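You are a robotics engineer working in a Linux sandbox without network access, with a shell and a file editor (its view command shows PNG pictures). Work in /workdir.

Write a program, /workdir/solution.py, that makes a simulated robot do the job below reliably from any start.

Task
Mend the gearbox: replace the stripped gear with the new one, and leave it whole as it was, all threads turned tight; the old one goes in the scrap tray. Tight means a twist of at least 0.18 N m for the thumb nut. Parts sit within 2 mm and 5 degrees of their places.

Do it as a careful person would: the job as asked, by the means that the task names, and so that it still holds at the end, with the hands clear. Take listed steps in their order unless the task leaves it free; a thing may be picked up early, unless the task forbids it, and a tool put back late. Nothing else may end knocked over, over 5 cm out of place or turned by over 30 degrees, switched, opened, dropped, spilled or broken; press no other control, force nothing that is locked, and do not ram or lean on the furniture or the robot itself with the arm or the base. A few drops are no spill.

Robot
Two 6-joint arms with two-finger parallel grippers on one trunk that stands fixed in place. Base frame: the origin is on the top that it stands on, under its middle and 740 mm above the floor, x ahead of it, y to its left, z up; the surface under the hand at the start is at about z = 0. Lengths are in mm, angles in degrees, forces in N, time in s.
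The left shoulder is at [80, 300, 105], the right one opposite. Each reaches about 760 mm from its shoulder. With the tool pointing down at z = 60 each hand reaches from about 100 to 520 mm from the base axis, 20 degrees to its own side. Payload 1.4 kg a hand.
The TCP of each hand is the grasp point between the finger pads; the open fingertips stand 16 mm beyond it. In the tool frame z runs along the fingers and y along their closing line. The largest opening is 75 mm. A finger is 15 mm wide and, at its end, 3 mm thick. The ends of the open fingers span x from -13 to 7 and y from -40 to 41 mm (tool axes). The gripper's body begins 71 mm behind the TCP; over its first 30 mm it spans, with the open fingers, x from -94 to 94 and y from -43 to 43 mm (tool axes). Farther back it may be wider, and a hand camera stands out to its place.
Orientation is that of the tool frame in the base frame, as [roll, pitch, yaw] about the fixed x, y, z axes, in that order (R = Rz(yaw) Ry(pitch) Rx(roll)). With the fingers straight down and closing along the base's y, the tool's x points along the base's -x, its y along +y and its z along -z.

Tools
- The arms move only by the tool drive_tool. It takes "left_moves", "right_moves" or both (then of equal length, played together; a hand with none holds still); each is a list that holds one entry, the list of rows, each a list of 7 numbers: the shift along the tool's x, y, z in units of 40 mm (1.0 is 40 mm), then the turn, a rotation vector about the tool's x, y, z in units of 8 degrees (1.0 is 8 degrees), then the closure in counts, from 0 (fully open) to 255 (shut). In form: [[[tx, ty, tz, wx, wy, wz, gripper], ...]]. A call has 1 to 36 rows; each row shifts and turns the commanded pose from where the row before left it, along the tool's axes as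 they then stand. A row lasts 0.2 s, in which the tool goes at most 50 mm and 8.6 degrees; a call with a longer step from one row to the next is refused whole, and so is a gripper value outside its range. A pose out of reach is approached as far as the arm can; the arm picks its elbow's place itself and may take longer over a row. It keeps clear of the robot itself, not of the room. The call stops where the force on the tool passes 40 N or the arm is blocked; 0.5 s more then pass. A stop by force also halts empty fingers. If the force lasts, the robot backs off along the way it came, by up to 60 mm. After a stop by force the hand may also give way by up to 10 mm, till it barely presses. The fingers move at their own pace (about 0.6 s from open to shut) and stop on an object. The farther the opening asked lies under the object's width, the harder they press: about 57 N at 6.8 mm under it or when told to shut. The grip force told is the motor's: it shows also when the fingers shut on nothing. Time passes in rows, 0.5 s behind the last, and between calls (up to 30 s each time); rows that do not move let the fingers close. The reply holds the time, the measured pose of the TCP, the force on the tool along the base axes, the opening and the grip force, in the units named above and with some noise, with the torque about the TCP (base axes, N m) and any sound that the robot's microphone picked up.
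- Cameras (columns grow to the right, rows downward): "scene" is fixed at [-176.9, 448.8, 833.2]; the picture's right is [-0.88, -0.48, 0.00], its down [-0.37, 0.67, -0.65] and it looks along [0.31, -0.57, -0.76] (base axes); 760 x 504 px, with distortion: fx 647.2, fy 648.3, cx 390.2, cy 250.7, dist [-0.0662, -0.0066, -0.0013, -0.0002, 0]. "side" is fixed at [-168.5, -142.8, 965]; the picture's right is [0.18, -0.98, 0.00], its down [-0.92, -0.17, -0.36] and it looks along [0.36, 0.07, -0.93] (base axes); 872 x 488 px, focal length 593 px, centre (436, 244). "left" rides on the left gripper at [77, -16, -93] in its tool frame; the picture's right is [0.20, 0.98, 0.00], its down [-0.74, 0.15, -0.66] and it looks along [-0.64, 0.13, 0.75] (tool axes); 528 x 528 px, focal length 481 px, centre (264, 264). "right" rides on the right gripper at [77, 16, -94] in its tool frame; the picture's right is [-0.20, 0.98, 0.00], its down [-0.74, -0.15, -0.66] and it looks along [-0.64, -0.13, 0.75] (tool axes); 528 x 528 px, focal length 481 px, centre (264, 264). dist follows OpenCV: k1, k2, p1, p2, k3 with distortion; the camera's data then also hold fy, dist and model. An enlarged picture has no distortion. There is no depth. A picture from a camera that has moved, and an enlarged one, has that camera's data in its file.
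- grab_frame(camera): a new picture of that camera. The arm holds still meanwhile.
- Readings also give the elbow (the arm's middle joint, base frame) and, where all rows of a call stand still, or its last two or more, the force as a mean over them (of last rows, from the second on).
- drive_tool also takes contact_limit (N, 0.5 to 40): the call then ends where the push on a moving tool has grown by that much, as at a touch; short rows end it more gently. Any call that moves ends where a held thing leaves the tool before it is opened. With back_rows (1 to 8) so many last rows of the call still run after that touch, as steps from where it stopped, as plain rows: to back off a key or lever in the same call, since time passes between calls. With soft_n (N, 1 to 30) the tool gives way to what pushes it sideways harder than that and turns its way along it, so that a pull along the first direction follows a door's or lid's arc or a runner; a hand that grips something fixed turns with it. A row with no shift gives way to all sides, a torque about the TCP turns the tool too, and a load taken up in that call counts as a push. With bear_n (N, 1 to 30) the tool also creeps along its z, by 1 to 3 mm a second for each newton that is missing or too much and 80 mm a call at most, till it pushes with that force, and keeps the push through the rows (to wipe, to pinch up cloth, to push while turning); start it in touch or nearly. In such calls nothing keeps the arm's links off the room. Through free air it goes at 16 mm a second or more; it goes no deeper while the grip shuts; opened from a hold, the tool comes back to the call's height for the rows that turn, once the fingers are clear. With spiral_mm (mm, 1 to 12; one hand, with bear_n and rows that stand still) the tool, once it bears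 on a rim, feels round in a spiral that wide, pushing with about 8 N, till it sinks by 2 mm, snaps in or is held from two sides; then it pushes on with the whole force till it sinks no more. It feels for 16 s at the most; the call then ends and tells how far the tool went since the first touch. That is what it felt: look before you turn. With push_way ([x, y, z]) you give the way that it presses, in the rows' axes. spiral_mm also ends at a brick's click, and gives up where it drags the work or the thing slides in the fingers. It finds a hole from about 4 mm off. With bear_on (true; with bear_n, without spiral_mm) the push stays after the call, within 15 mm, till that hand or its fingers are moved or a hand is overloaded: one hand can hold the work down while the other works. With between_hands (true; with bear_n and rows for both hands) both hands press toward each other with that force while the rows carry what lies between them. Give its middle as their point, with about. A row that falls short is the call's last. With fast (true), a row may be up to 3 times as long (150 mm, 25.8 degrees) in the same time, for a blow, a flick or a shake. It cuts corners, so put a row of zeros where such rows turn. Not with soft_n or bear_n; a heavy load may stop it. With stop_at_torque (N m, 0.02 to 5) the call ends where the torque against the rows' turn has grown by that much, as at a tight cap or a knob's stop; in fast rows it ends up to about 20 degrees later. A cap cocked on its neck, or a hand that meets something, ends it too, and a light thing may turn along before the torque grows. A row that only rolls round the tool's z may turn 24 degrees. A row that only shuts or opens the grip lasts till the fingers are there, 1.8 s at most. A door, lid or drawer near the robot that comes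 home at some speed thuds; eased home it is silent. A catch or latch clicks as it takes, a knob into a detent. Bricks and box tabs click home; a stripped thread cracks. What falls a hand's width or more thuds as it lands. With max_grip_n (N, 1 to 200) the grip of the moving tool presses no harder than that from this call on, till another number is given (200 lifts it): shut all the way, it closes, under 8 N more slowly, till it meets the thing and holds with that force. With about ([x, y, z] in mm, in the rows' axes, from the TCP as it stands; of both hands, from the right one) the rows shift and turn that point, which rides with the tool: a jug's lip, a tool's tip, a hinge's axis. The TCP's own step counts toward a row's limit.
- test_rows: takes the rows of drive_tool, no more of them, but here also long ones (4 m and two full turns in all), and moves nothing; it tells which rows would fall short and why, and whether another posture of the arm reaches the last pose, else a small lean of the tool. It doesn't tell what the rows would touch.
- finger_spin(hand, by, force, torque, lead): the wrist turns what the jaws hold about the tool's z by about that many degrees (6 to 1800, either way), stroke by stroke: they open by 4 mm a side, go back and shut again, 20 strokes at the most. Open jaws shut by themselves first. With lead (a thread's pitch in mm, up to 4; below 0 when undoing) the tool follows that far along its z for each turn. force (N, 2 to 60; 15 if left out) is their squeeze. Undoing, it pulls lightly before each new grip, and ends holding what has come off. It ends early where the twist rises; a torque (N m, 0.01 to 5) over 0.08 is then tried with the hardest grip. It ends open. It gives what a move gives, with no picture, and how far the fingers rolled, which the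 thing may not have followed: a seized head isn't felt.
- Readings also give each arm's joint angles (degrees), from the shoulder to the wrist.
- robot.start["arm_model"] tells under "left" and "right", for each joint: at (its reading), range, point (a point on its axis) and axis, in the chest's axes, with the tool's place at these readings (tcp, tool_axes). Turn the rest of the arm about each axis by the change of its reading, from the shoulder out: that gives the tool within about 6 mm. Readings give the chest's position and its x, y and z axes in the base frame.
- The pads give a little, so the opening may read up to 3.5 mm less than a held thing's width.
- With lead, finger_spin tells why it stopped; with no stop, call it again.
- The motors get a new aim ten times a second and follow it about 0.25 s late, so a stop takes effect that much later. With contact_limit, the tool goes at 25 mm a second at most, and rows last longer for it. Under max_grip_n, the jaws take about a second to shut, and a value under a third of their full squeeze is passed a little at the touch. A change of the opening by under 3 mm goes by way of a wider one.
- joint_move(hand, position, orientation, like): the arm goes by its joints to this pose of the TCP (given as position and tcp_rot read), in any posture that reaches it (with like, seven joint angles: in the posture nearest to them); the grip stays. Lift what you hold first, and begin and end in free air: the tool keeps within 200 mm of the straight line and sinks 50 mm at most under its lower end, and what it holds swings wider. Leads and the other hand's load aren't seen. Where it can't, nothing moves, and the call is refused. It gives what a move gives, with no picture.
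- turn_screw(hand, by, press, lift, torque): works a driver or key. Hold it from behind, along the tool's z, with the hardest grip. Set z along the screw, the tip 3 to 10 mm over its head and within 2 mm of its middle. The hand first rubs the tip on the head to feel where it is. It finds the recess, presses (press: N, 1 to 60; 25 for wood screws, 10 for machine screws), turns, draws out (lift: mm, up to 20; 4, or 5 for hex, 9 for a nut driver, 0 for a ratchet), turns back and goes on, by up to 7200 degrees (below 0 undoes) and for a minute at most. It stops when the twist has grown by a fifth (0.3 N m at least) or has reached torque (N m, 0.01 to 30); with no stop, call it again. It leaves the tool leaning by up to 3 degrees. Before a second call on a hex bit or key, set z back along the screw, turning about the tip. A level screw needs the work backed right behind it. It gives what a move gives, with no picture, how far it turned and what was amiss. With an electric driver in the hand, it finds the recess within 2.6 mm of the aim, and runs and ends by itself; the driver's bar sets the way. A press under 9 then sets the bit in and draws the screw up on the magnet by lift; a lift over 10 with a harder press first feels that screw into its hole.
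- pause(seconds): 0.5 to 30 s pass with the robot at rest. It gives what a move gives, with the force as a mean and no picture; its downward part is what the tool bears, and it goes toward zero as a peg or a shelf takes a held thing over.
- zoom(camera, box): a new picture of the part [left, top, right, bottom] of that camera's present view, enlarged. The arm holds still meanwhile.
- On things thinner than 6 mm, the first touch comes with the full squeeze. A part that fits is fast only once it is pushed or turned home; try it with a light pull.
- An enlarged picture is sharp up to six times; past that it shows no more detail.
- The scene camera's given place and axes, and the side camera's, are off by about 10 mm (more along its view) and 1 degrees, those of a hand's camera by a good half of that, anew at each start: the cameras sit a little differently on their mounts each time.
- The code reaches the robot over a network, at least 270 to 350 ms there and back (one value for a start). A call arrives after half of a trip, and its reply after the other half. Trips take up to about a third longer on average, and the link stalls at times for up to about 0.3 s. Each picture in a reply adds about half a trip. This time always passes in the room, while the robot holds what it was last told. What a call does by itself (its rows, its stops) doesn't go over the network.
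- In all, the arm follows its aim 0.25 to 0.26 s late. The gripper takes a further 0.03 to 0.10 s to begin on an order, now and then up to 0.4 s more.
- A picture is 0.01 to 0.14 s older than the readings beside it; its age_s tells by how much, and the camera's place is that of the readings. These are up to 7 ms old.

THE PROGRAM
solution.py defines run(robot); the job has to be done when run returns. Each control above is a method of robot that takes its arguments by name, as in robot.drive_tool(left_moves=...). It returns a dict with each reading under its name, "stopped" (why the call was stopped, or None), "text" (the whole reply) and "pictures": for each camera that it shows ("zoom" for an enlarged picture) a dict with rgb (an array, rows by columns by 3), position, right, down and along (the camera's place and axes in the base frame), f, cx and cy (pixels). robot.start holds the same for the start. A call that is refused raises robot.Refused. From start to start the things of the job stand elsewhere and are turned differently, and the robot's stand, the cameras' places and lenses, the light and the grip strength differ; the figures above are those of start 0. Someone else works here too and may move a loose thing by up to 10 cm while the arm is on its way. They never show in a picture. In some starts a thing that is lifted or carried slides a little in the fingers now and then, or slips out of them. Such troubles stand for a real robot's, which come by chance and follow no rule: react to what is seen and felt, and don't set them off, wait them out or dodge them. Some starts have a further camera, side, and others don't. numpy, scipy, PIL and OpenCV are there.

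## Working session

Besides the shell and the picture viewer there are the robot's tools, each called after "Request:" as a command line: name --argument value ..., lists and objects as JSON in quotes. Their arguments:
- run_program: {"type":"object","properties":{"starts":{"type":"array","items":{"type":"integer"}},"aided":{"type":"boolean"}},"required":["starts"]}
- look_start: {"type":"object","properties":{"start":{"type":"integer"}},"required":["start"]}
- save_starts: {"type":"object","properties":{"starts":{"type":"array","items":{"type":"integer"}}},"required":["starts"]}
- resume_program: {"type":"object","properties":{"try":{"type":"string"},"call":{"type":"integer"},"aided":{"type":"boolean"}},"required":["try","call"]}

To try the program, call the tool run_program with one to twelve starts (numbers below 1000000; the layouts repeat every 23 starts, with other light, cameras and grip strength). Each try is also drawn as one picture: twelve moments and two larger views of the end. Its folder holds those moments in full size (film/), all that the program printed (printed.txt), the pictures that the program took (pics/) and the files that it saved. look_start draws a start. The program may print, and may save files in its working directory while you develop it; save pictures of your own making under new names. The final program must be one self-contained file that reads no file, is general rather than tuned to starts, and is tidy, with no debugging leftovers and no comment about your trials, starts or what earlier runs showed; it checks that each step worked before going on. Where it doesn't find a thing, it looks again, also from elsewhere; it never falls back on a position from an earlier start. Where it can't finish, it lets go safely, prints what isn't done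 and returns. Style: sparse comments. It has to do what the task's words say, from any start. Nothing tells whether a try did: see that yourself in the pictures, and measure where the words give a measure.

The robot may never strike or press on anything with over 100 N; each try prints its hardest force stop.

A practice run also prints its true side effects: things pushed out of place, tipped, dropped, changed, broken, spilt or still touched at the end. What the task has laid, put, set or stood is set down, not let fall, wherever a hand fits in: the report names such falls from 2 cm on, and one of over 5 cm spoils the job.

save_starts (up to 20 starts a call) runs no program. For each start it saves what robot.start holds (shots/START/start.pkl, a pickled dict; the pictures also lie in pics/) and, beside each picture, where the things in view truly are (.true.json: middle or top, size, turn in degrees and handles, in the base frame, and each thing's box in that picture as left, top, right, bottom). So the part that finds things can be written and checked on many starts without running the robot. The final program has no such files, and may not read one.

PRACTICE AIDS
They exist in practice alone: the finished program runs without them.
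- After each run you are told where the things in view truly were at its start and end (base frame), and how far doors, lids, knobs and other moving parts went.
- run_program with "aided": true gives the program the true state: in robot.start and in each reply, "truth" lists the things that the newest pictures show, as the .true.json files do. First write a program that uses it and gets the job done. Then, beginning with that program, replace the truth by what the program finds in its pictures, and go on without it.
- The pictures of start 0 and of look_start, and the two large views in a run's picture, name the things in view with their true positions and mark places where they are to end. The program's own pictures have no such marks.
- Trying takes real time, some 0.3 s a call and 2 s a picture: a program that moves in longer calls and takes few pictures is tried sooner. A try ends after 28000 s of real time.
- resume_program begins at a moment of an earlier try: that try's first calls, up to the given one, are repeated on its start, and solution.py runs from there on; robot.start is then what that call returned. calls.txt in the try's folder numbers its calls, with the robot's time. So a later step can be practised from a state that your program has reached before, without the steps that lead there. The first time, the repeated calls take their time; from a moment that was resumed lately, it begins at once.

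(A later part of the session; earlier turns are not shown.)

```bash
cd /workdir && wc -l src/*.py && cat src/a_geom.py src/b_shapes.py src/c_vision.py
```

```text
  117 src/a_geom.py
  158 src/b_shapes.py
  245 src/c_vision.py
   44 src/d_chain.py
  182 src/e_arm.py
  177 src/f_room.py
  246 src/g_sight.py
  462 src/h_job.py
 1631 total
"""Mend the gearbox: swap the stripped gear for the new one and close the box again.

Lengths are in mm, angles in degrees, poses are 4 x 4 matrices in the base frame.
Every part's frame has its origin in the middle of its underside, with z up.
"""
import re
from contextlib import suppress
from functools import cache, cached_property
from heapq import heappop, heappush
from itertools import groupby, product

import cv2
import numpy as np
from numpy.linalg import inv, norm
from scipy.ndimage import distance_transform_edt, grey_opening, map_coordinates
from scipy.optimize import least_squares
from scipy.spatial.transform import Rotation

TIGHT = 0.21  # N m; the 0.18 asked for, and a margin for the noise in the readings


class Trouble(Exception):
    """A step did not work."""


class OutOfReach(Trouble):
    """The arm finds no way to a place."""


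class Bumped(Trouble):
    """The arm met something where the way seemed free."""


class Moved(Trouble):
    """A thing is no longer where it was."""


class Slipped(Trouble):
    """A part is no longer in the fingers, or where it was put."""

    def __init__(self, part, message):
        super().__init__(message)
        self.part = part


# ---------------------------------------------------------------- poses

def frame(axes=np.eye(3), at=(0, 0, 0)):
    pose = np.eye(4)
    pose[:3, :3], pose[:3, 3] = axes, at
    return pose


def shift(x=0.0, y=0.0, z=0.0):
    return frame(at=(x, y, z))


def turn(x=0.0, y=0.0, z=0.0):
    return frame(cv2.Rodrigues(np.radians([float(x), y, z]))[0])


def twist(pose):
    """The shift and the rotation vector of a pose."""
    return np.r_[pose[:3, 3], Rotation.from_matrix(pose[:3, :3]).as_rotvec(degrees=True)]


def untwist(six):
    return shift(*six[:3]) @ turn(*six[3:])


def put(pose, points):
    return np.asarray(points, float) @ pose[:3, :3].T + pose[:3, 3]


def blend(a, b, share):
    return a @ untwist(share * twist(inv(a) @ b))


def wrap(angle, period=360.0):
    return (angle + period / 2) % period - period / 2


def bearing(vector):
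    return np.degrees(np.arctan2(vector[1], vector[0]))


def yaw_of(pose):
    return bearing((pose[0, 0] + pose[1, 1], pose[1, 0] - pose[0, 1]))


def tilt_of(pose):
    return np.degrees(np.arccos(np.clip(pose[2, 2], -1, 1)))


def flat(x, y, yaw=0.0, z=0.0):
    return shift(x, y, z) @ turn(z=yaw)


def upright(pose):
    """The pose without its yaw."""
    return pose @ turn(z=-yaw_of(pose))


def to_segment(points, a, b):
    along = np.subtract(b, a)
    share = np.clip((points - a) @ along / (along @ along), 0, 1)
    return norm(points - a - share[:, None] * along, axis=1)


def to_block(points, pose, a, b, top):
    over = abs(put(inv(pose), points)) - (a, b, top)
    return norm(np.maximum(over, 0), axis=-1) + np.minimum(over.max(-1), 0)


DOWN = turn(y=180)


# ---------------------------------------------------------------- shapes
# A shape gives samples of its edges (point and tangent) and tells which points are inside it.

def polyline(corners, spacing):
    corners = np.array(corners, float)
    samples = []
    for a, b in zip(corners, corners[1:]):
        count = max(1, round(norm(b - a) / spacing))
        points = a + (np.arange(count)[:, None] + 0.5) / count * (b - a)
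        samples.append(np.c_[points, np.tile((b - a) / norm(b - a), (count, 1))])
    return np.vstack(samples)


def circle(radius, z, count, x=0.0, y=0.0):
    angle = (np.arange(count) + 0.5) * 2 * np.pi / count
    c, s = np.cos(angle), np.sin(angle)
    return np.c_[x + radius * c, y + radius * s, 0 * c + z, -s, c, 0 * c]


def flanks(eye, radius, low, high, spacing=1.5):
    """The two outlines of an upright cylinder."""
    half = np.arccos(min(1.0, radius / (norm(eye[:2]) + 1e-9)))
    angles = np.arctan2(eye[1], eye[0]) + np.array([half, -half])
    return np.vstack([polyline([(x, y, low), (x, y, high)], spacing)
                      for x, y in radius * np.c_[np.cos(angles), np.sin(angles)]])


def rounded(a, b, radius, z, spacing=3.0):
    corners = circle(radius, z, 20)
    corners[:, :2] += np.sign(corners[:, :2]) * (a - radius, b - radius)
    long = [polyline([(radius - a, y, z), (a - radius, y, z)], spacing) for y in (b, -b)]
    short = [polyline([(x, radius - b, z), (x, b - radius, z)], spacing) for x in (a, -a)]
    return np.vstack([corners, *long, *short])


def in_cylinder(p, radius, low, high, x=0.0):
    return ((p[..., 0] - x) ** 2 + p[..., 1] ** 2 < radius ** 2) & (p[..., 2] > low) & (p[..., 2] < high)


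def in_block(p, a, b, low, high):
    return (abs(p[..., 0]) < a) & (abs(p[..., 1]) < b) & (p[..., 2] > low) & (p[..., 2] < high)


def carried(pose, edges):
    return np.c_[put(pose, edges[:, :3]), edges[:, 3:] @ pose[:3, :3].T]


class Shape:
    middle = 0.0    # height of the point that a fit turns about
    faint = 5.0     # the slope of brightness that counts as half an edge
    detail = 1.0    # step of the coarse search
    period = 360.0  # turn after which it looks the same; 0 for a round thing
    rough = 1.0     # how inexact a fit is, compared with the box's
    blocks = ()     # half length, half width and height of the room that it takes


class Group(Shape):
    """Shapes that are fixed to the first one."""

    def __init__(self, first, *others):
        self.members = [(first, np.eye(4)), *others]
        self.middle, self.faint, self.detail = first.middle, first.faint, first.detail

    def edges(self, eye):
        return np.vstack([carried(pose, shape.edges(put(inv(pose), eye))) for shape, pose in self.members])

    def inside(self, p):
        return np.any([shape.inside(put(inv(pose), p)) for shape, pose in self.members], axis=0)


class Fingers(Shape):
    def __init__(self, opening):
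        self.opening = opening

    def inside(self, p):
        x, out, z = p[..., 0], abs(p[..., 1]) - self.opening / 2, p[..., 2]
        thick = np.maximum(6.0 - 0.18 * z, 3.2 - 0.42 * z)
        return (z < 16.8) & (x < 7) & (x > 0.9 * z - 20.5) & (out > -1.2) & (out < thick)


class FingerOutline(Fingers):
    detail = 0.8

    def edges(self, eye):
        one = np.vstack([polyline([(6.26, 19, -40), (6.21, 7.39, -12)], 1.9),
                         polyline([(5.99, 6.11, -5), (6.08, 2.68, 14)], 1.0),
                         polyline([(6.15, 2.2, 15.62), (6.15, 1.2, 15.62)], 0.33),
                         polyline([(2.5, -0.27, 15.95), (-4.5, -0.27, 15.95)], 0.7),
                         polyline([(-6.71, -0.69, 14), (-46.5, 1.57, -30)], 1.65)])
        one[:, 1] += self.opening / 2
        return np.vstack([one, one * (1, -1, 1, 1, -1, 1)])

    def inside(self, p):
        return np.zeros(p.shape[:-1], bool)


class Gear(Shape):
    middle, faint, detail, rough = 10.0, 4.0, 0.7, 4.0
    blocks, grip_height, grip_width = [(21, 21, 20)], 26.0, 18.0

    def __init__(self, teeth):
        self.period, self.radius = 360 / teeth, 1.25 * teeth + 2.5
        tip = self.radius
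        side = polyline([(tip - 5.55, 1.75, 8), (tip - 2.95, 2, 8), (tip, 0.78, 8)], 1.45)
        tooth = np.vstack([side, side * (1, -1, 1, 1, -1, 1), (tip, 0, 8, 0, 1, 0)])
        self.outline = np.vstack([*(carried(turn(z=k * self.period), tooth) for k in range(teeth)),
                                  circle(tip - 5.55, 8, teeth), circle(8.95, 20, 32), circle(4.35, 20, 16)])

    def edges(self, eye):
        return np.vstack([self.outline, flanks(eye, 8.95, 9, 19)])

    def inside(self, p):
        return in_cylinder(p, self.radius - 1.5, 0, 7.8) | in_cylinder(p, 8.7, 0, 19.6)


class Nut(Shape):
    middle, period, rough = 14.0, 0.0, 10.0
    blocks, grip_height, grip_width = [(15, 15, 18)], 20.0, 32.0

    def edges(self, eye):
        return np.vstack([circle(15.15, 17.8, 48), circle(15.7, 5.8, 48), flanks(eye, 15.83, 7, 16)])

    def inside(self, p):
        return in_cylinder(p, 15.3, 5.9, 17.3)


class Cover(Shape):
    middle, faint, period, rough = 10.0, 2.0, 180.0, 2.0
    blocks, grip_height, grip_width = [(82, 40, 4), (12, 12, 16)], 21.5, 26.0

    def edges(self, eye):
        return np.vstack([rounded(82, 40, 8, 4), rounded(82, 40, 8, 0), circle(13, 16, 48),
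                          circle(13, 4, 48), circle(3.6, 16, 16), flanks(eye, 13, 5, 15)])

    def inside(self, p):
        return in_cylinder(p, 12.8, 4.1, 15.7)


class Box(Shape):
    middle, detail = 68.0, 1.5
    blocks, stud = [(82, 40, 74), (3, 3, 91)], 91.0
    neighbours = ((12, -35.5), (20, 45.5))  # teeth and x of the gears that stay

    def edges(self, eye):
        return np.vstack([rounded(82, 40, 8.1, 68), rounded(77.26, 33.19, 12.5, 68),
                          rounded(77.26, 33.19, 12.5, 46.2, 8), flanks(eye, 2.9, 70, 89),
                          *(circle(8.95, 65.9, 24, x) for _, x in self.neighbours)])

    def inside(self, p):
        walls = in_block(p, 79, 39, 0, 67.7) & ~in_block(p, 78, 33.8, 45, 70)
        hubs = [in_cylinder(p, 8.6, 0, 65.5, x) | in_cylinder(p, 1.25 * n, 0, 53.5, x) for n, x in self.neighbours]
        return walls | hubs[0] | hubs[1]


class Tray(Shape):
    period, blocks, floor = 180.0, [(65, 50, 30)], 4.0


# ---------------------------------------------------------------- pictures

MAT = (-0.225, -0.125, 0.0)
LOOSE = (9, 9, 9, 3, 3, 9)


class View:
    """A picture, its camera's pose, and the known things that may block the sight."""

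    def __init__(self, picture, pose=None, blockers=()):
        self.rgb = np.ascontiguousarray(picture["rgb"], np.uint8)
        self.f = float(picture["f"])
        self.centre = np.array([picture["cx"], picture["cy"]]) - 0.5
        self.size = np.array(self.rgb.shape[1::-1])
        if picture.get("dist") is not None:
            lens = np.array([[self.f, 0, self.centre[0]], [0, self.f, self.centre[1]], [0, 0, 1]])
            real = lens.copy()
            real[1, 1] = picture.get("fy", self.f)
            self.rgb = cv2.undistort(self.rgb, real, np.array(picture["dist"], float), None, lens)
        self.pose = camera_pose(picture) if pose is None else pose
        self.blockers = list(blockers)

    def project(self, points):
        local = put(inv(self.pose), points)
        return self.centre + self.f * local[..., :2] / np.maximum(local[..., 2:], 1.0)

    def scale(self, point):
        """Pixels per mm at a point."""
        return self.f / max(put(inv(self.pose), point)[2], 1.0)

    def on_plane(self, pixels, height):
        rays = np.insert((pixels - self.centre) / self.f, 2, 1, axis=-1) @ self.pose[:3, :3].T
        return self.pose[:3, 3] + rays * (height - self.pose[2, 3]) / np.minimum(rays[..., 2:], -1e-3)

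    def frames(self, pixels, border=0):
        return ((pixels >= border) & (pixels <= self.size - 1 - border)).all(-1)

    def sees(self, points, blockers=()):
        seen = self.frames(self.project(points), 2)
        rays = self.pose[:3, 3] - points
        rays /= norm(rays, axis=1, keepdims=True)
        steps = np.r_[0.4, 1:30:1.2, 30:130:2.5]
        marched = points[:, None] + rays[:, None] * steps[:, None]
        for shape, pose in [*self.blockers, *blockers]:
            seen &= ~shape.inside(put(inv(pose), marched)).any(1)
        return seen

    def sample(self, image, pixels, how=cv2.INTER_LINEAR):
        grid = np.asarray(pixels, np.float32)
        if grid.ndim == 2:
            return self.sample(image, grid[:, None], how)[:, 0]
        return cv2.remap(image, grid, None, how)

    @cached_property
    def tones(self):
        """Redness, blueness and lightness, as logarithms, with the green mat as the yardstick."""
        r, g, b = np.log(cv2.GaussianBlur(self.rgb.astype(np.float32), (0, 0), 1.0) + 4).transpose(2, 0, 1)
        tones = np.dstack([r - g, b - g, g])
        few = tones[::4, ::4].reshape(-1, 3)
        mat = few[(few[:, 0] < -0.08) & (few[:, 1] < -0.02) & (norm(few[:, :2] - MAT[:2], axis=1) < 0.17)]
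        if len(mat) < 0.03 * len(few):
            return (tones - (0, 0, np.median(few[:, 2]))).transpose(2, 0, 1)
        return (tones - np.median(mat, axis=0) + MAT).transpose(2, 0, 1)

    @cached_property
    def colours(self):
        red, blue, light = self.tones
        mat = np.hypot(red - MAT[0], 1.3 * (blue - MAT[1])) < 0.085
        grey = (abs(red) < 0.13) & (abs(blue) < 0.17)
        return {"mat": mat & (light > -1.1),
                "amber": (red > 0.18) & (blue < -0.42 * red) & (blue > -3 * red) & (red - blue > 0.5),
                "red": (red > 0.45) & (blue > -0.35 * red),
                "blue": (blue > 0.2) & (blue - red > 0.42),
                "white": grey & (light > 0.05),
                "black": (red > -0.15) & (red < 0.3) & (blue > -0.1) & (light < -0.25)}

    def patches(self, colour, area, height, finest=0.0):
        """Where patches of a colour and of about that area lie, if at that height, and their share of it."""
        mask = cv2.morphologyEx(self.colours[colour].astype(np.uint8), cv2.MORPH_OPEN, np.ones((3, 3), np.uint8))
        _, _, stats, middles = cv2.connectedComponentsWithStats(mask)
        for size, pixel in zip(stats[1:, cv2.CC_STAT_AREA], middles[1:]):
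            point = self.on_plane(pixel, height)
            share = size / self.scale(point) ** 2 / area
            if 0.15 < share < 2.2 and self.scale(point) > finest:
                yield point, share

    def share_around(self, colour, point, radii):
        pixels = self.project(np.vstack([circle(r, point[2], 36, *point[:2])[:, :3] for r in radii]))
        return self.sample(self.colours[colour].astype(np.float32), pixels).mean()

    @cached_property
    def slopes(self):
        smooth = cv2.GaussianBlur(self.rgb.astype(np.float32), (0, 0), 0.7)
        return [cv2.Scharr(smooth, cv2.CV_32F, *way, scale=1 / 32) for way in ((1, 0), (0, 1))]

    @cached_property
    def grain(self):
        return float(np.percentile(norm(self.slopes[0][::3, ::3], axis=2), 45))

    def strength(self, across, along, faint):
        """0 to 1: how surely there is an edge, from the squared slopes across and along it."""
        floor = faint ** 2 + (2.5 * self.grain) ** 2
        return across / (across + floor) * (across / (across + along + 1e-6)) ** 4

    def edge_maps(self, step, faint):
        """Coarse, widened maps of the edges that run in each of eight directions."""
        gx, gy = self.slopes
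        xx, xy, yy = (gx * gx).sum(2), (gx * gy).sum(2), (gy * gy).sum(2)
        maps = []
        for angle in np.arange(8) * np.pi / 8:
            c, s = float(np.cos(angle)), float(np.sin(angle))
            across = c * c * xx + 2 * c * s * xy + s * s * yy
            edge = cv2.blur(self.strength(across, xx + yy - across, faint), (3, 3))
            edge = cv2.dilate(edge, np.ones((step | 1,) * 2, np.uint8))[::step, ::step]
            maps.append(cv2.GaussianBlur(edge, (0, 0), 0.7) - 0.6 * cv2.blur(edge, (11, 11)))
        return np.array(maps)


def camera_pose(picture):
    u, _, v = np.linalg.svd(np.array([picture[k] for k in ("right", "down", "along")], float).T)
    return frame(u @ v, picture["position"])


def visible_edges(view, shape, pose):
    edges = shape.edges(put(inv(pose), view.pose[:3, 3]))
    return edges[view.sees(put(pose, edges[:, :3]), [(shape, pose)])]


def drawn(view, edges, pose):
    """Where edge samples fall in the picture, and their normals there."""
    pixels = view.project(put(pose, edges[:, :3]))
    along = view.project(put(pose, edges[:, :3] + 0.1 * edges[:, 3:])) - pixels
    along /= norm(along, axis=1, keepdims=True) + 1e-9
    return pixels, along[:, ::-1] * (-1, 1)


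def edge_peaks(view, pixels, normals, reach, faint):
    """Offsets along the normals, and how surely an edge lies at each."""
    offsets = np.arange(-reach - 0.5, reach + 0.6, 0.25 if reach < 6 else 0.5)
    grid = pixels[:, None] + normals[:, None] * offsets[:, None]
    gx, gy = (view.sample(g, grid, cv2.INTER_CUBIC) for g in view.slopes)
    nx, ny = normals[:, None, :1], normals[:, None, 1:]
    across, along = ((gx * nx + gy * ny) ** 2).sum(2), ((gx * ny - gy * nx) ** 2).sum(2)
    peak = (across[:, 1:-1] > across[:, 2:]) & (across[:, 1:-1] >= across[:, :-2])
    nearby = cv2.dilate(across.astype(np.float32), np.ones((1, 25 if reach < 6 else 13), np.uint8))
    sure = view.strength(across, along, faint) * np.minimum(1, 6 * across / (nearby + 1e-6))
    return offsets[1:-1], peak * sure[:, 1:-1]


def snap(view, shape, pose, prior, slack, reaches=(6, 4, 3, 3)):
    """Pull a shape's outline onto the picture's edges.

    Slack is how far the pose may stray from the prior, along and about its own axes.
    Gives the pose and the share of the outline that lies on edges.
    """
    pivot = shift(z=shape.middle)
    pose, prior = pose @ pivot, prior @ pivot
    stiff = np.diag(1 / np.square(slack, dtype=float))
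    for reach in reaches:
        edges = visible_edges(view, shape, pose @ inv(pivot)) - [0, 0, shape.middle, 0, 0, 0]
        if len(edges) < 25:
            return pose @ inv(pivot), 0.0
        pixels, normals = drawn(view, edges, pose)
        offsets, sure = edge_peaks(view, pixels, normals, reach, shape.faint)
        nudged = [view.project(put(pose @ untwist(e), edges[:, :3])) for e in 0.01 * np.eye(6)]
        jacobian = ((np.array(nudged) - pixels) * normals).sum(2).T / 0.01
        strayed, move = twist(inv(prior) @ pose), np.zeros(6)
        for blur in np.geomspace(0.4 * reach, max(0.7, 0.18 * reach), 6):
            weight = sure * np.exp(-0.5 * ((offsets - (jacobian @ move)[:, None]) / blur) ** 2)
            weight /= weight.sum(1, keepdims=True) + 0.15
            trust = 0.5 / blur ** 2
            move = np.linalg.solve(trust * (jacobian.T * weight.sum(1)) @ jacobian + stiff,
                                   trust * jacobian.T @ (weight @ offsets) - stiff @ strayed)
        pose = pose @ untwist(move)
    return pose @ inv(pivot), 1.15 * weight.sum() / (len(edges) + 10)


def search(view, shape, guesses, span, keep=3):
    """Slide each guessed pose across the picture by up to span mm; gives the best few."""
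    scale = view.scale(put(guesses[0], (0, 0, shape.middle)))
    step = int(np.clip(round(shape.detail * scale), 1, 6))
    reach = int(min(span * scale, 320) / step) + 1
    maps = np.pad(view.edge_maps(step, shape.faint), ((0, 0), (reach, reach + 1), (reach, reach + 1)))
    found = []
    for guess in guesses:
        edges = visible_edges(view, shape, guess)
        pixels, normals = drawn(view, edges, guess)
        ways = np.round(bearing(normals.T) / 22.5).astype(int) % 8
        votes = np.zeros((2 * reach + 1,) * 2, np.float32)
        for way, (u, v) in zip(ways, np.round(pixels / step).astype(int)):
            votes += maps[way, v:v + 2 * reach + 1, u:u + 2 * reach + 1]
        slide = (np.array(np.unravel_index(votes.argmax(), votes.shape))[::-1] - reach) * step
        middle = put(guess, (0, 0, shape.middle))
        moved = view.on_plane(view.project(middle) + slide, middle[2]) - middle
        found.append((votes.max() / (len(edges) + 40), shift(*moved) @ guess))
    return [pose for _, pose in sorted(found, key=lambda f: -f[0])[:keep]]


def locate(view, shape, guesses, span, slack, keep=3):
    fits = [snap(view, shape, pose, pose, slack, (12, 8, 5, 3, 3))
            for pose in search(view, shape, guesses, span, keep)]
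    return max(fits, key=lambda fit: fit[1])


def refit(view, shape, pose, span=12.0, slack=LOOSE):
    """The best fit near a pose, which keeps its yaw as far as the shape's symmetry allows."""
    yaws = np.arange(-3, 3) * shape.period / 6 if 0 < shape.period < 90 else (-3, 0, 3) if shape.period else (0,)
    fit = snap(view, shape, pose, pose, slack, (8, 5, 3, 3))
    if fit[1] < 0.85:
        guesses = [pose @ flat(0, 0, yaw, z) for yaw in yaws for z in (-10, -5, 0, 5, 10)]
        fit = max(fit, locate(view, shape, guesses, span, slack), key=lambda f: f[1])
    if 0.3 < fit[1] < 0.7:
        middle = shift(z=shape.middle)
        guesses = [fit[0] @ middle @ untwist((0, 0, z, x, y, 0)) @ inv(middle)
                   for x, y, z in product((-4, 0, 4), (-4, 0, 4), (-6, 0, 6))]
        fit = max(fit, locate(view, shape, guesses, span, slack), key=lambda f: f[1])
    return unturned(shape, fit[0], pose), fit[1]


def silhouette(view, shape, colour, guess):
    """Fit a block that stands on the mat to the pixels of its colour. Gives the pose and how well they agree."""
    a, b, top = shape.blocks[0]
    start, pixels = np.r_[guess[:2, 3], yaw_of(guess)], np.indices(view.size // 8).reshape(2, -1).T * 8
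    rays = np.array([view.on_plane(pixels, z) * (1, 1, 0) for z in (0, top / 2, top)])
    near = norm(rays[1, :, :2] - start[:2], axis=1) < 2.5 * a
    own, mat = (view.colours[name][pixels[near, 1], pixels[near, 0]] for name in (colour, "mat"))

    def outside(place):
        return to_block(rays[:, near], flat(*place), a - 10, b - 10, 999).min(0) - 10

    def misfit(place):
        return np.r_[np.maximum(outside(place) * (1.0 * own - mat), 0), 0.03 * (place - start)]

    place = least_squares(misfit, start, loss="cauchy", f_scale=6.0, max_nfev=25).x
    inside = outside(place) < 0
    agreed = (own & inside).sum()
    enough = min(1.0, agreed * (8 / view.scale(np.r_[place[:2], top])) ** 2 / (a * b))
    return flat(*place), enough * (agreed / (own.sum() + (mat & inside).sum() + 1)) ** 3


def unturned(shape, pose, like):
    turned = yaw_of(inv(like) @ pose)
    return pose @ turn(z=(wrap(turned, shape.period) if shape.period else 0) - turned)
```

```bash
cd /workdir && cat src/d_chain.py src/e_arm.py src/f_room.py
```

```text
# ---------------------------------------------------------------- the arm's geometry

class Chain:
    """Kinematics of one arm, with its six moving joints."""

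    UPPER, FORE, CRANK, WRIST = 264.0, np.hypot(60, 245), np.degrees(np.arctan2(60, 245)), 74.0
    SHOULDER, TOOL = shift(20, 0, 105), shift(44, 0, 166.2)

    def __init__(self, model, side):
        self.side = side
        self.foot = np.array(model["point"][0][:2], float)
        self.limits = np.delete(np.array(model["range"], float), 2, axis=0)

    def frames(self, q):
        """Elbow, wrist and tool."""
        shoulder = flat(*self.foot, self.side * q[0]) @ self.SHOULDER
        elbow = shoulder @ turn(y=q[1]) @ shift(z=self.UPPER)
        wrist = elbow @ turn(y=q[2] - self.CRANK) @ shift(z=self.FORE)
        hand = wrist @ turn(y=q[3] + self.CRANK) @ shift(z=self.WRIST) @ turn(x=self.side * (q[4] - 90))
        return elbow, wrist, hand @ turn(z=self.side * q[5]) @ self.TOOL

    def pose(self, q):
        return self.frames(q)[2]

    def joints(self, pose):
        """The joint angles for a pose, whatever their limits; beyond reach, the stretched arm."""
        hand = (pose @ inv(self.TOOL))[:3, 3]
        swing = bearing(hand[:2] - self.foot)
        axes = turn(z=-swing) @ pose
        pitch = np.arctan2(axes[0, 2], axes[2, 2]) % (2 * np.pi)
        out = norm(hand[:2] - self.foot) - self.SHOULDER[0, 3] - self.WRIST * np.sin(pitch)
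        up = hand[2] - self.SHOULDER[2, 3] - self.WRIST * np.cos(pitch)
        cosine = (out ** 2 + up ** 2 - self.UPPER ** 2 - self.FORE ** 2) / (2 * self.UPPER * self.FORE)
        bend = np.arccos(np.clip(cosine, -1, 1))
        lean = np.arctan2(out, up) - np.arctan2(self.FORE * np.sin(bend), self.UPPER + self.FORE * np.cos(bend))
        angles = np.degrees([lean, bend, pitch - lean - bend]) + (0, self.CRANK, -self.CRANK)
        sideways = -np.degrees(np.arcsin(np.clip(axes[1, 2], -1, 1)))
        return np.r_[self.side * swing, angles, 90 + self.side * sideways, self.side * bearing(axes[1, 1::-1])]

    def room(self, q):
        """How far the joint nearest to its limit is from it."""
        return min((q - self.limits[:, 0]).min(), (self.limits[:, 1] - q).min(), q[2] - 2 * self.CRANK)


# ---------------------------------------------------------------- one arm

WIDEST = 75.0


class Arm:
    """An arm's readings, what it has learnt about their errors, and its plain moves."""

    def __init__(self, robot, hand):
        self.robot, self.hand = robot, hand
        self.chain = Chain(robot.start["arm_model"][hand], 1 if hand == "right" else -1)
        self.read(robot.start)
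        self.opening = WIDEST
        self.given_mount = inv(self.chain.pose(self.q)) @ camera_pose(robot.start["pictures"][hand])
        self.mount, self.mount_score = self.given_mount, 0.0
        # Offsets of the joints and of the tool, then x, y and yaw of the thing being watched.
        self.errors = np.zeros(12)
        self.doubt = np.diag(np.square([1.2, 1, 1, 3, 3, 3, 1, 1, 3, 0, 0, 0]))
        self.watched = self.held = self.grip = None
        usual = self.chain.joints(shift(*self.chain.foot + (300, 0), 80) @ DOWN)
        self.correct(lambda errors: (self.pose_at(usual, errors) - self.chain.pose(usual))[:3, 3], [2.5] * 3)

    def read(self, reply):
        def value(name):
            return np.array(reply[f"{self.hand}_{name}"], float)
        axes = Rotation.from_euler("xyz", value("tcp_rot"), degrees=True).as_matrix()
        self.q = self.chain.joints(frame(axes, value("position")))
        self.force, self.torque = value("force"), value("torque")
        self.width, self.squeeze = float(value("gripper_width")), float(value("finger_force"))

    def pose_at(self, q, errors=None):
        errors = self.errors if errors is None else errors
        return self.chain.pose(q + errors[:6]) @ shift(*errors[6:9])

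    @property
    def pose(self):
        return self.pose_at(self.q)

    def joints(self, pose):
        return self.chain.joints(pose @ shift(*-self.errors[6:9])) - self.errors[:6]

    def eased(self, pose):
        """The pose, leant outward as far as the wrist needs."""
        out = turn(z=bearing(pose[:2, 3] - self.chain.foot))
        for lean in range(0, 45, 3):
            leant = frame((out @ turn(y=-lean) @ out.T @ pose)[:3, :3], pose[:3, 3])
            if self.joints(leant)[3] < self.chain.limits[3, 1] - 6:
                break
        return leant

    # ---- seeing

    def view(self):
        picture = self.robot.grab_frame(camera=self.hand)["pictures"][self.hand]
        self.q = self.chain.joints(camera_pose(picture) @ inv(self.given_mount))
        if self.mount_score < 0.8 and self.width > WIDEST - 0.5:
            self.find_mount(picture)
        return View(picture, self.pose @ self.mount, [(Fingers(self.width), self.pose)])

    def find_mount(self, picture):
        """The open fingers in the picture tell how the camera truly sits."""
        view = View(picture, DOWN @ self.given_mount)
        guesses = [DOWN @ shift(x, 0, z) for x in (0, -7, 7, -14, 14) for z in range(-18, 19, 3)]
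        pose, score = locate(view, FingerOutline(WIDEST), guesses, 22, (5, 5, 5, 0.6, 0.6, 0.6), 6)
        if score > max(self.mount_score, 0.6):
            self.mount, self.mount_score = inv(pose) @ view.pose, score

    def correct(self, misfit, spread):
        """Kalman step toward errors that make the misfit vanish."""
        miss = misfit(self.errors)
        slope = np.array([misfit(self.errors + e) - miss for e in 0.01 * np.eye(12)]).T / 0.01
        gain = self.doubt @ slope.T @ inv(slope @ self.doubt @ slope.T + np.diag(np.square(spread)))
        self.errors -= gain @ miss
        self.doubt -= gain @ slope @ self.doubt

    def learn(self, thing, pose):
        """A thing that stands level on the mat shows how far the readings are off."""
        in_tool, middle = inv(self.pose) @ pose, shift(z=thing.shape.middle)

        def misfit(errors):
            seen = self.pose_at(self.q, errors) @ in_tool @ middle
            return np.r_[seen[:2, 3] - errors[9:11], wrap(yaw_of(seen) - errors[11]),
                         seen[2, 3] - middle[2, 3], np.degrees(seen[:2, 2])]

        if self.watched is not thing or abs(misfit(self.errors)[:3] / (12, 12, 4)).max() > 1:
            self.errors[9:] += misfit(self.errors)[:3]
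            self.doubt[9:], self.doubt[:, 9:], self.doubt[9:, 9:] = 0, 0, 1e4 * np.eye(3)
        self.doubt[:6, :6] += 0.06 ** 2 * np.eye(6)
        self.correct(misfit, thing.shape.rough * np.array([0.5, 0.5, 0.2, 0.7, 0.2, 0.2]))
        self.watched = thing
        return self.pose @ in_tool

    # ---- moving

    def spaced(self, path, pace=40.0, spin=8.0, most=None):
        """Joint angles for rows of even length along a path in joint space."""
        fine = [path[0]]
        for a, b in zip(path, path[1:]):
            fine += list(np.linspace(a, b, int(abs(b - a).max() / 6) + 2)[1:])
        poses = [self.chain.pose(q) for q in fine]
        steps = np.array([twist(inv(a) @ b) for a, b in zip(poses, poses[1:])])
        clock = np.r_[0, np.cumsum(np.maximum(norm(steps[:, :3], axis=1) / pace, norm(steps[:, 3:], axis=1) / spin))]
        ticks = np.linspace(0, clock[-1], min(int(clock[-1]) + 1, most or 1000) + 1)[1:]
        return list(np.array([np.interp(ticks, clock, joint) for joint in np.transpose(fine)]).T)

    def moves(self, aims, openings=None):
        """Rows count from the measured pose, which makes up for what the joints trail."""
        poses = [self.chain.pose(q) for q in (self.q, *aims)]
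        rows = [[*(twist(inv(a) @ b) / (40, 40, 40, 8, 8, 8)).round(5).tolist(), round(255 * (1 - opening / WIDEST))]
                for a, b, opening in zip(poses, poses[1:], openings or [self.opening] * len(aims))]
        return {f"{self.hand}_moves": [rows]}

    def drive(self, aims, openings=None, **options):
        """One call. Tells whether it ran to its end."""
        reply = self.robot.drive_tool(**self.moves(aims, openings), **options)
        self.read(reply)
        short = abs(twist(inv(self.pose) @ self.pose_at(aims[-1]))).max() if "out of reach" in reply["text"] else 0
        whole = not reply["stopped"] and short < 10
        if openings:
            self.opening = openings[-1] if whole else min(openings, key=lambda o: abs(o - self.width))
        if self.held and not self.holds(self.held):
            part, self.held = self.held, None
            part.pose = self.pose @ self.grip
            raise Slipped(part, f"the {part.name} slipped out of the fingers")
        if not whole and not options.keys() & {"contact_limit", "stop_at_torque", "spiral_mm"}:
            raise Bumped(f"the {self.hand} arm was stopped: {reply['stopped'] or 'out of reach'}")
        return whole

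    def follow(self, path, pace=40.0, spin=8.0, **options):
        while path:
            path = self.spaced([self.q, *path], pace, spin)
            if not self.drive(path[:36], **options):
                return False
            del path[:36]
        return True

    def objection(self, way, onward=()):
        """What the robot has against a path, apart from its very beginning."""
        aims = [*self.spaced([self.q, *way], 20.0, most=36 - len(onward)), *onward]
        text = self.robot.test_rows(**self.moves(aims))["text"]
        rows = re.search(r"fall short: row ([\d, ]+)", text)
        return text if rows and int(rows[1].split(",")[-1]) > min(2, len(aims) - 1) else ""

    def line(self, goal, start=None):
        start = self.pose if start is None else start
        count = int(abs(twist(inv(start) @ goal)).max() / 15) + 1
        return [self.joints(blend(start, goal, k / count)) for k in range(1, count + 1)]

    def settle(self, goal, within=0.6, tries=4):
        """Go straight to a pose in free air, and again till the hand is there."""
        for attempt in range(tries):
            self.follow(self.line(goal), pace=15.0, spin=6.0)
            off = twist(inv(goal) @ self.pose)
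            if norm(off[:3]) > (9 if attempt else 16):
                raise Trouble(f"the {self.hand} hand does not get to its place")
            if max(norm(off[:2]), abs(off[2]) / 1.5, norm(off[3:])) < within:
                return

    def feel(self, goal, limit=4.0, pace=3.0):
        """Go straight toward a pose till something is touched. Tells whether the way was free."""
        return self.follow(self.line(goal), pace=pace, spin=2.0, contact_limit=limit)

    def rise(self, height):
        self.follow(self.line(self.eased(shift(z=height) @ self.pose)), pace=12.0)

    def open(self, opening):
        self.held = None
        if abs(opening - self.opening) > 1:
            self.drive([self.q], [opening])

    def holds(self, part):
        return self.squeeze > 6 and -5 < self.width - part.shape.grip_width < 4

    def shut(self, part):
        """Close only a little under the part's width, so that nothing thinner can be caught."""
        self.watched = None
        self.drive([self.q] * 2, [part.shape.grip_width - 8.5] * 2)
        if not self.holds(part):
            raise Trouble(f"the fingers did not get hold of the {part.name}")
        self.held, self.grip = part, inv(self.pose) @ part.pose


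# ---------------------------------------------------------------- the room, and ways through it

PARKED = np.array([-40.0, -15, 105, 78, 90, 0])


class Room:
    """What may be in the way: the robot, the things of the job, and whatever hides the mat."""

    CELL, CORNER, CELLS = 10.0, np.array([-300.0, -800.0]), (100, 160)

    def __init__(self, arms, things):
        self.arms, self.things = arms, things
        self.grid = np.indices(self.CELLS).transpose(1, 2, 0) * self.CELL + self.CORNER
        self.carved, self.misplaced, self.shunned = {}, {}, []
        self.feet = [(np.eye(4), (35, 35, 1)),
                     *((shift(*arm.chain.foot), block) for arm in arms for block in ((37, 102, 1), (50, 40, 1)))]
        self.heights, self.field, self.berth = np.full(self.CELLS, 400, np.float32), None, 25.0

    def carve(self, view, camera="hands"):
        """Nothing stands higher than a ray that reaches the mat."""
        doubt = cv2.getStructuringElement(cv2.MORPH_ELLIPSE, (17, 17))
        mat = cv2.erode(cv2.medianBlur(view.colours["mat"].astype(np.uint8), 5), doubt)
        heights = self.carved.setdefault(camera, np.full(self.CELLS, 400, np.float32))
        for z in (*range(0, 100, 15), *range(100, int(min(300, view.pose[2, 3] - 20)), 20)):
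            free = view.sample(mat, view.project(np.insert(self.grid, 2, z, axis=2)), cv2.INTER_NEAREST)
            heights[(free > 0) & (heights > z)] = z
        maps = [np.roll(h, np.round(self.misplaced.get(name, np.zeros(2)) / -self.CELL).astype(int), (0, 1))
                for name, h in self.carved.items()]
        self.heights = np.min(maps, axis=0)
        # The cameras disagree by more than a small thing's size, so one camera's word counts for it.
        for one in maps:
            _, labels, stats, _ = cv2.connectedComponentsWithStats((one > 0).astype(np.uint8))
            self.heights[(stats[:, cv2.CC_STAT_AREA] < 40)[labels] & (self.heights < 30)] = 30
        self.field = None

    def to_clutter(self, points):
        """Signed distances from all that hides the mat and is neither the robot nor a thing of the job."""
        if self.field is None:
            tops = np.where(self.covered(self.footprints(), 35), 0, self.heights)
            tops[self.grid[..., 0] < 30] = np.minimum(tops[self.grid[..., 0] < 30], 30)
            tops = np.maximum(grey_opening(tops, 3), np.minimum(tops, 30))
            tops = np.minimum(tops, 145 + 1.1 * distance_transform_edt(tops > 145, self.CELL))
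            solid = tops[..., None] > np.arange(0, 450, self.CELL)
            self.field = distance_transform_edt(~solid, self.CELL) - distance_transform_edt(solid, self.CELL)
        index = (points - (*self.CORNER, self.CELL / 2)) / self.CELL
        return map_coordinates(self.field, np.moveaxis(index, -1, 0), order=1, mode="nearest")

    def footprints(self, but=()):
        return self.feet + [(flat(*t.pose[:2, 3], yaw_of(t.pose)), t.shape.blocks[0]) for t in self.lying(but)]

    def covered(self, footprints, margin):
        points = np.insert(self.grid, 2, 0, axis=2)
        return np.any([to_block(points, pose, *block) < margin for pose, block in footprints], axis=0)

    def cells(self, points):
        index = np.round((np.asarray(points)[..., :2] - self.CORNER) / self.CELL).astype(int)
        return tuple(np.moveaxis(np.clip(index, 0, np.subtract(self.CELLS, 1)), -1, 0))

    def lying(self, but=()):
        return [t for t in self.things if t.pose is not None and t not in (*but, *(a.held for a in self.arms))]

    def to_robot(self, points):
        """Distances from the trunk, the mast and the arms' feet, less what the robot keeps clear."""
        gaps = [to_segment(points, (0, 0, 0), (0, 0, 45)) - 49, to_segment(points, (0, 0, 59), (-174, 0, 537)) - 28]
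        for foot in (arm.chain.foot for arm in self.arms):
            gaps += [to_segment(points, (*foot, 0), (*foot, top)) - radius for top, radius in ((103, 63), (48, 73))]
            gaps += [to_block(points, shift(*foot), 23, 95, 59) - 10]
        return gaps

    def crowding(self, arm, q, but=()):
        """A cost for how near the hand, its load and the forearm come to things."""
        half, pose = max(arm.opening, 15) / 2, arm.pose_at(q)
        balls = [(-65, 0, -63, 30), (-44, 0, -164, 81), (88, 20 * arm.chain.side, -86, 9)]
        for s in (1, -1):
            balls += [(1, s * half, 9, 7), (-12, s * half, -29, 20), (-82, s * 37, -53, 13), (-8, s * 31, -62, 18)]
        if arm.held:
            a, b, _ = arm.held.shape.blocks[0]
            corners = put(arm.grip, list(product(np.linspace(6 - a, a - 6, int(a // 25) + 2), (6 - b, b - 6), [5])))
            balls += [(*corner, 6) for corner in corners]
        elbow, wrist, _ = (f[:3, 3] for f in arm.chain.frames(q))
        points = np.vstack([put(pose, np.array(balls)[:, :3]), np.linspace(wrist, elbow, 5)])
        radii = np.r_[np.array(balls)[:, 3], [40] * 5]
        upper_arm = np.r_[to_segment(points[:-5], (*arm.chain.foot, 105), elbow) - 40, [99] * 5]
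        things = [to_block(points, t.pose, *block) for t in self.lying(but) for block in t.shape.blocks]
        gaps = np.min([*self.to_robot(points), upper_arm, *things], axis=0) - radii
        return (1.5 * np.square(np.maximum(1 - gaps / 22, 0)).sum() + max(6 - gaps.min(), 0) / 2
                + np.maximum(self.berth + radii - self.to_clutter(points), 0) @ (radii + 12) / 750)

    def route(self, arm, goal, floor):
        """The straight way in joint space, lifted, lowered or drawn in where that is clearer. Loads travel low."""
        line = [arm.pose_at(q) for q in (arm.q, *arm.spaced([arm.q, arm.joints(goal)], 30.0, 15.0))]

        @cache
        def visit(step, lift, pull):
            inward = arm.chain.foot - line[step][:2, 3]
            pose = arm.eased(shift(*30 * pull * inward / norm(inward), 25 * lift) @ line[step])
            q, over = arm.joints(pose), pose[2, 3] - floor
            if arm.chain.room(q) < 1 or abs(pull) > 6 or not 0 < pose[2, 3] < 280:
                return q, None
            return q, 0.3 + max(-over / 20, over / 130 if arm.held else 0) + self.crowding(arm, q)

        end, queue, done = (len(line) - 1, 0, 0), [(0.0, 0.0, [(0, 0, 0)])], set()
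        while queue:
            _, spent, way = heappop(queue)
            if way[-1] == end:
                return [*(visit(*node)[0] for node in way[1:-1]), arm.joints(goal)]
            if way[-1] in done:
                continue
            done.add(way[-1])
            for move in product((0, 1), (-1, 0, 1), (-1, 0, 1)):
                node = tuple(a + b for a, b in zip(way[-1], move))
                if node not in done and node[0] <= end[0] and visit(*node)[1]:
                    cost = spent + visit(*node)[1] * norm(move)
                    heappush(queue, (cost + 0.35 * norm(np.subtract(end, node)), cost, [*way, node]))
        return []

    def ranked(self, arm, plans, but=()):
        """Plans (cost, poses, label) that lie within the joints' limits, the best first."""
        found = []
        for cost, poses, label in plans:
            path = [arm.joints(pose) for pose in poses]
            room = min(arm.chain.room(q) for q in path)
            if room > 3:
                cost += max(self.crowding(arm, q, but) for q in path) + 2 / room + (path[0][5] / 250) ** 2
                cost += sum(abs(path - q).max(1).min() < 12 for q in self.shunned)
                found.append((cost, poses, label))
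        return sorted(found, key=lambda plan: plan[0])

    def approach(self, arm, plans, but=(), dearest=30.0):
        """Go to the first pose of the best plan that the robot can follow to its end. Gives its label."""
        for cost, poses, label in self.ranked(arm, plans, but)[:150]:
            onward = [q for a, b in zip(poses, poses[1:]) for q in arm.line(b, a)]
            if cost > dearest or "no clear posture" in arm.objection([arm.joints(poses[0])], onward):
                continue
            for floor in (68, 130, 190):
                way = self.route(arm, poses[0], floor)
                if way and not arm.objection(way, onward):
                    self.travel(arm, way)
                    return label
        raise OutOfReach(f"the {arm.hand} hand finds no way there")

    def travel(self, arm, way):
        """Go briskly where there is room, and by feel where there is little."""
        for narrow, leg in groupby(way, lambda q: self.crowding(arm, q) > 3.0):
            if not narrow:
                arm.follow(list(leg), pace=28.0 if arm.held else 38.0)
            elif not arm.follow(list(leg), pace=8.0, contact_limit=12):
                raise Bumped(f"the {arm.hand} arm met something on its way")

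    def park(self, arm):
        if abs(arm.q - PARKED).max() > 5:
            self.approach(arm, [(0, [arm.pose_at(PARKED)], None)])

    def free_spots(self, part, arms, near, booked=()):
        """Poses on bare mat in easy reach of these arms, the best first, with their costs."""
        free = (self.heights == 0) & ~self.covered([*self.footprints([part]), *booked], 15)
        clear = distance_transform_edt(free, self.CELL)
        a, b, _ = part.shape.blocks[0]
        cost = norm(self.grid - near[:2], axis=2) / 400
        for arm in arms:
            offset = self.grid - arm.chain.foot
            cost += np.interp(norm(offset, axis=2), (0, 140, 210, 330, 380, 800), (10, 1.2, 0, 0, 0.8, 30))
            wrist = np.insert(self.grid + 44 * offset / (norm(offset, axis=2, keepdims=True) + 1), 2, 170, axis=2)
            cost += np.maximum(20 - offset[..., 0], 0) / 60 + np.maximum(125 - self.to_clutter(wrist), 0) / 25
        spots = []
        for yaw in range(0, 180, 30) if a > b else (0,):
            ends = [self.grid + s * (a - b) * turn(z=yaw)[:2, 0] for s in (-1, 0, 1)]
            margin = np.min([clear[self.cells(end)] for end in ends], axis=0) - 1.25 * b
            total = np.where(margin > 0, cost + np.maximum(1 - margin / 40, 0) ** 2 * 2.5, np.inf)
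            for _ in range(3):
                best = np.unravel_index(total.argmin(), self.CELLS)
                if np.isfinite(total[best]):
                    spots.append((total[best], flat(*self.grid[best], yaw)))
                    total[norm(self.grid - self.grid[best], axis=2) < 60] = np.inf
        return sorted(spots, key=lambda spot: spot[0])
```

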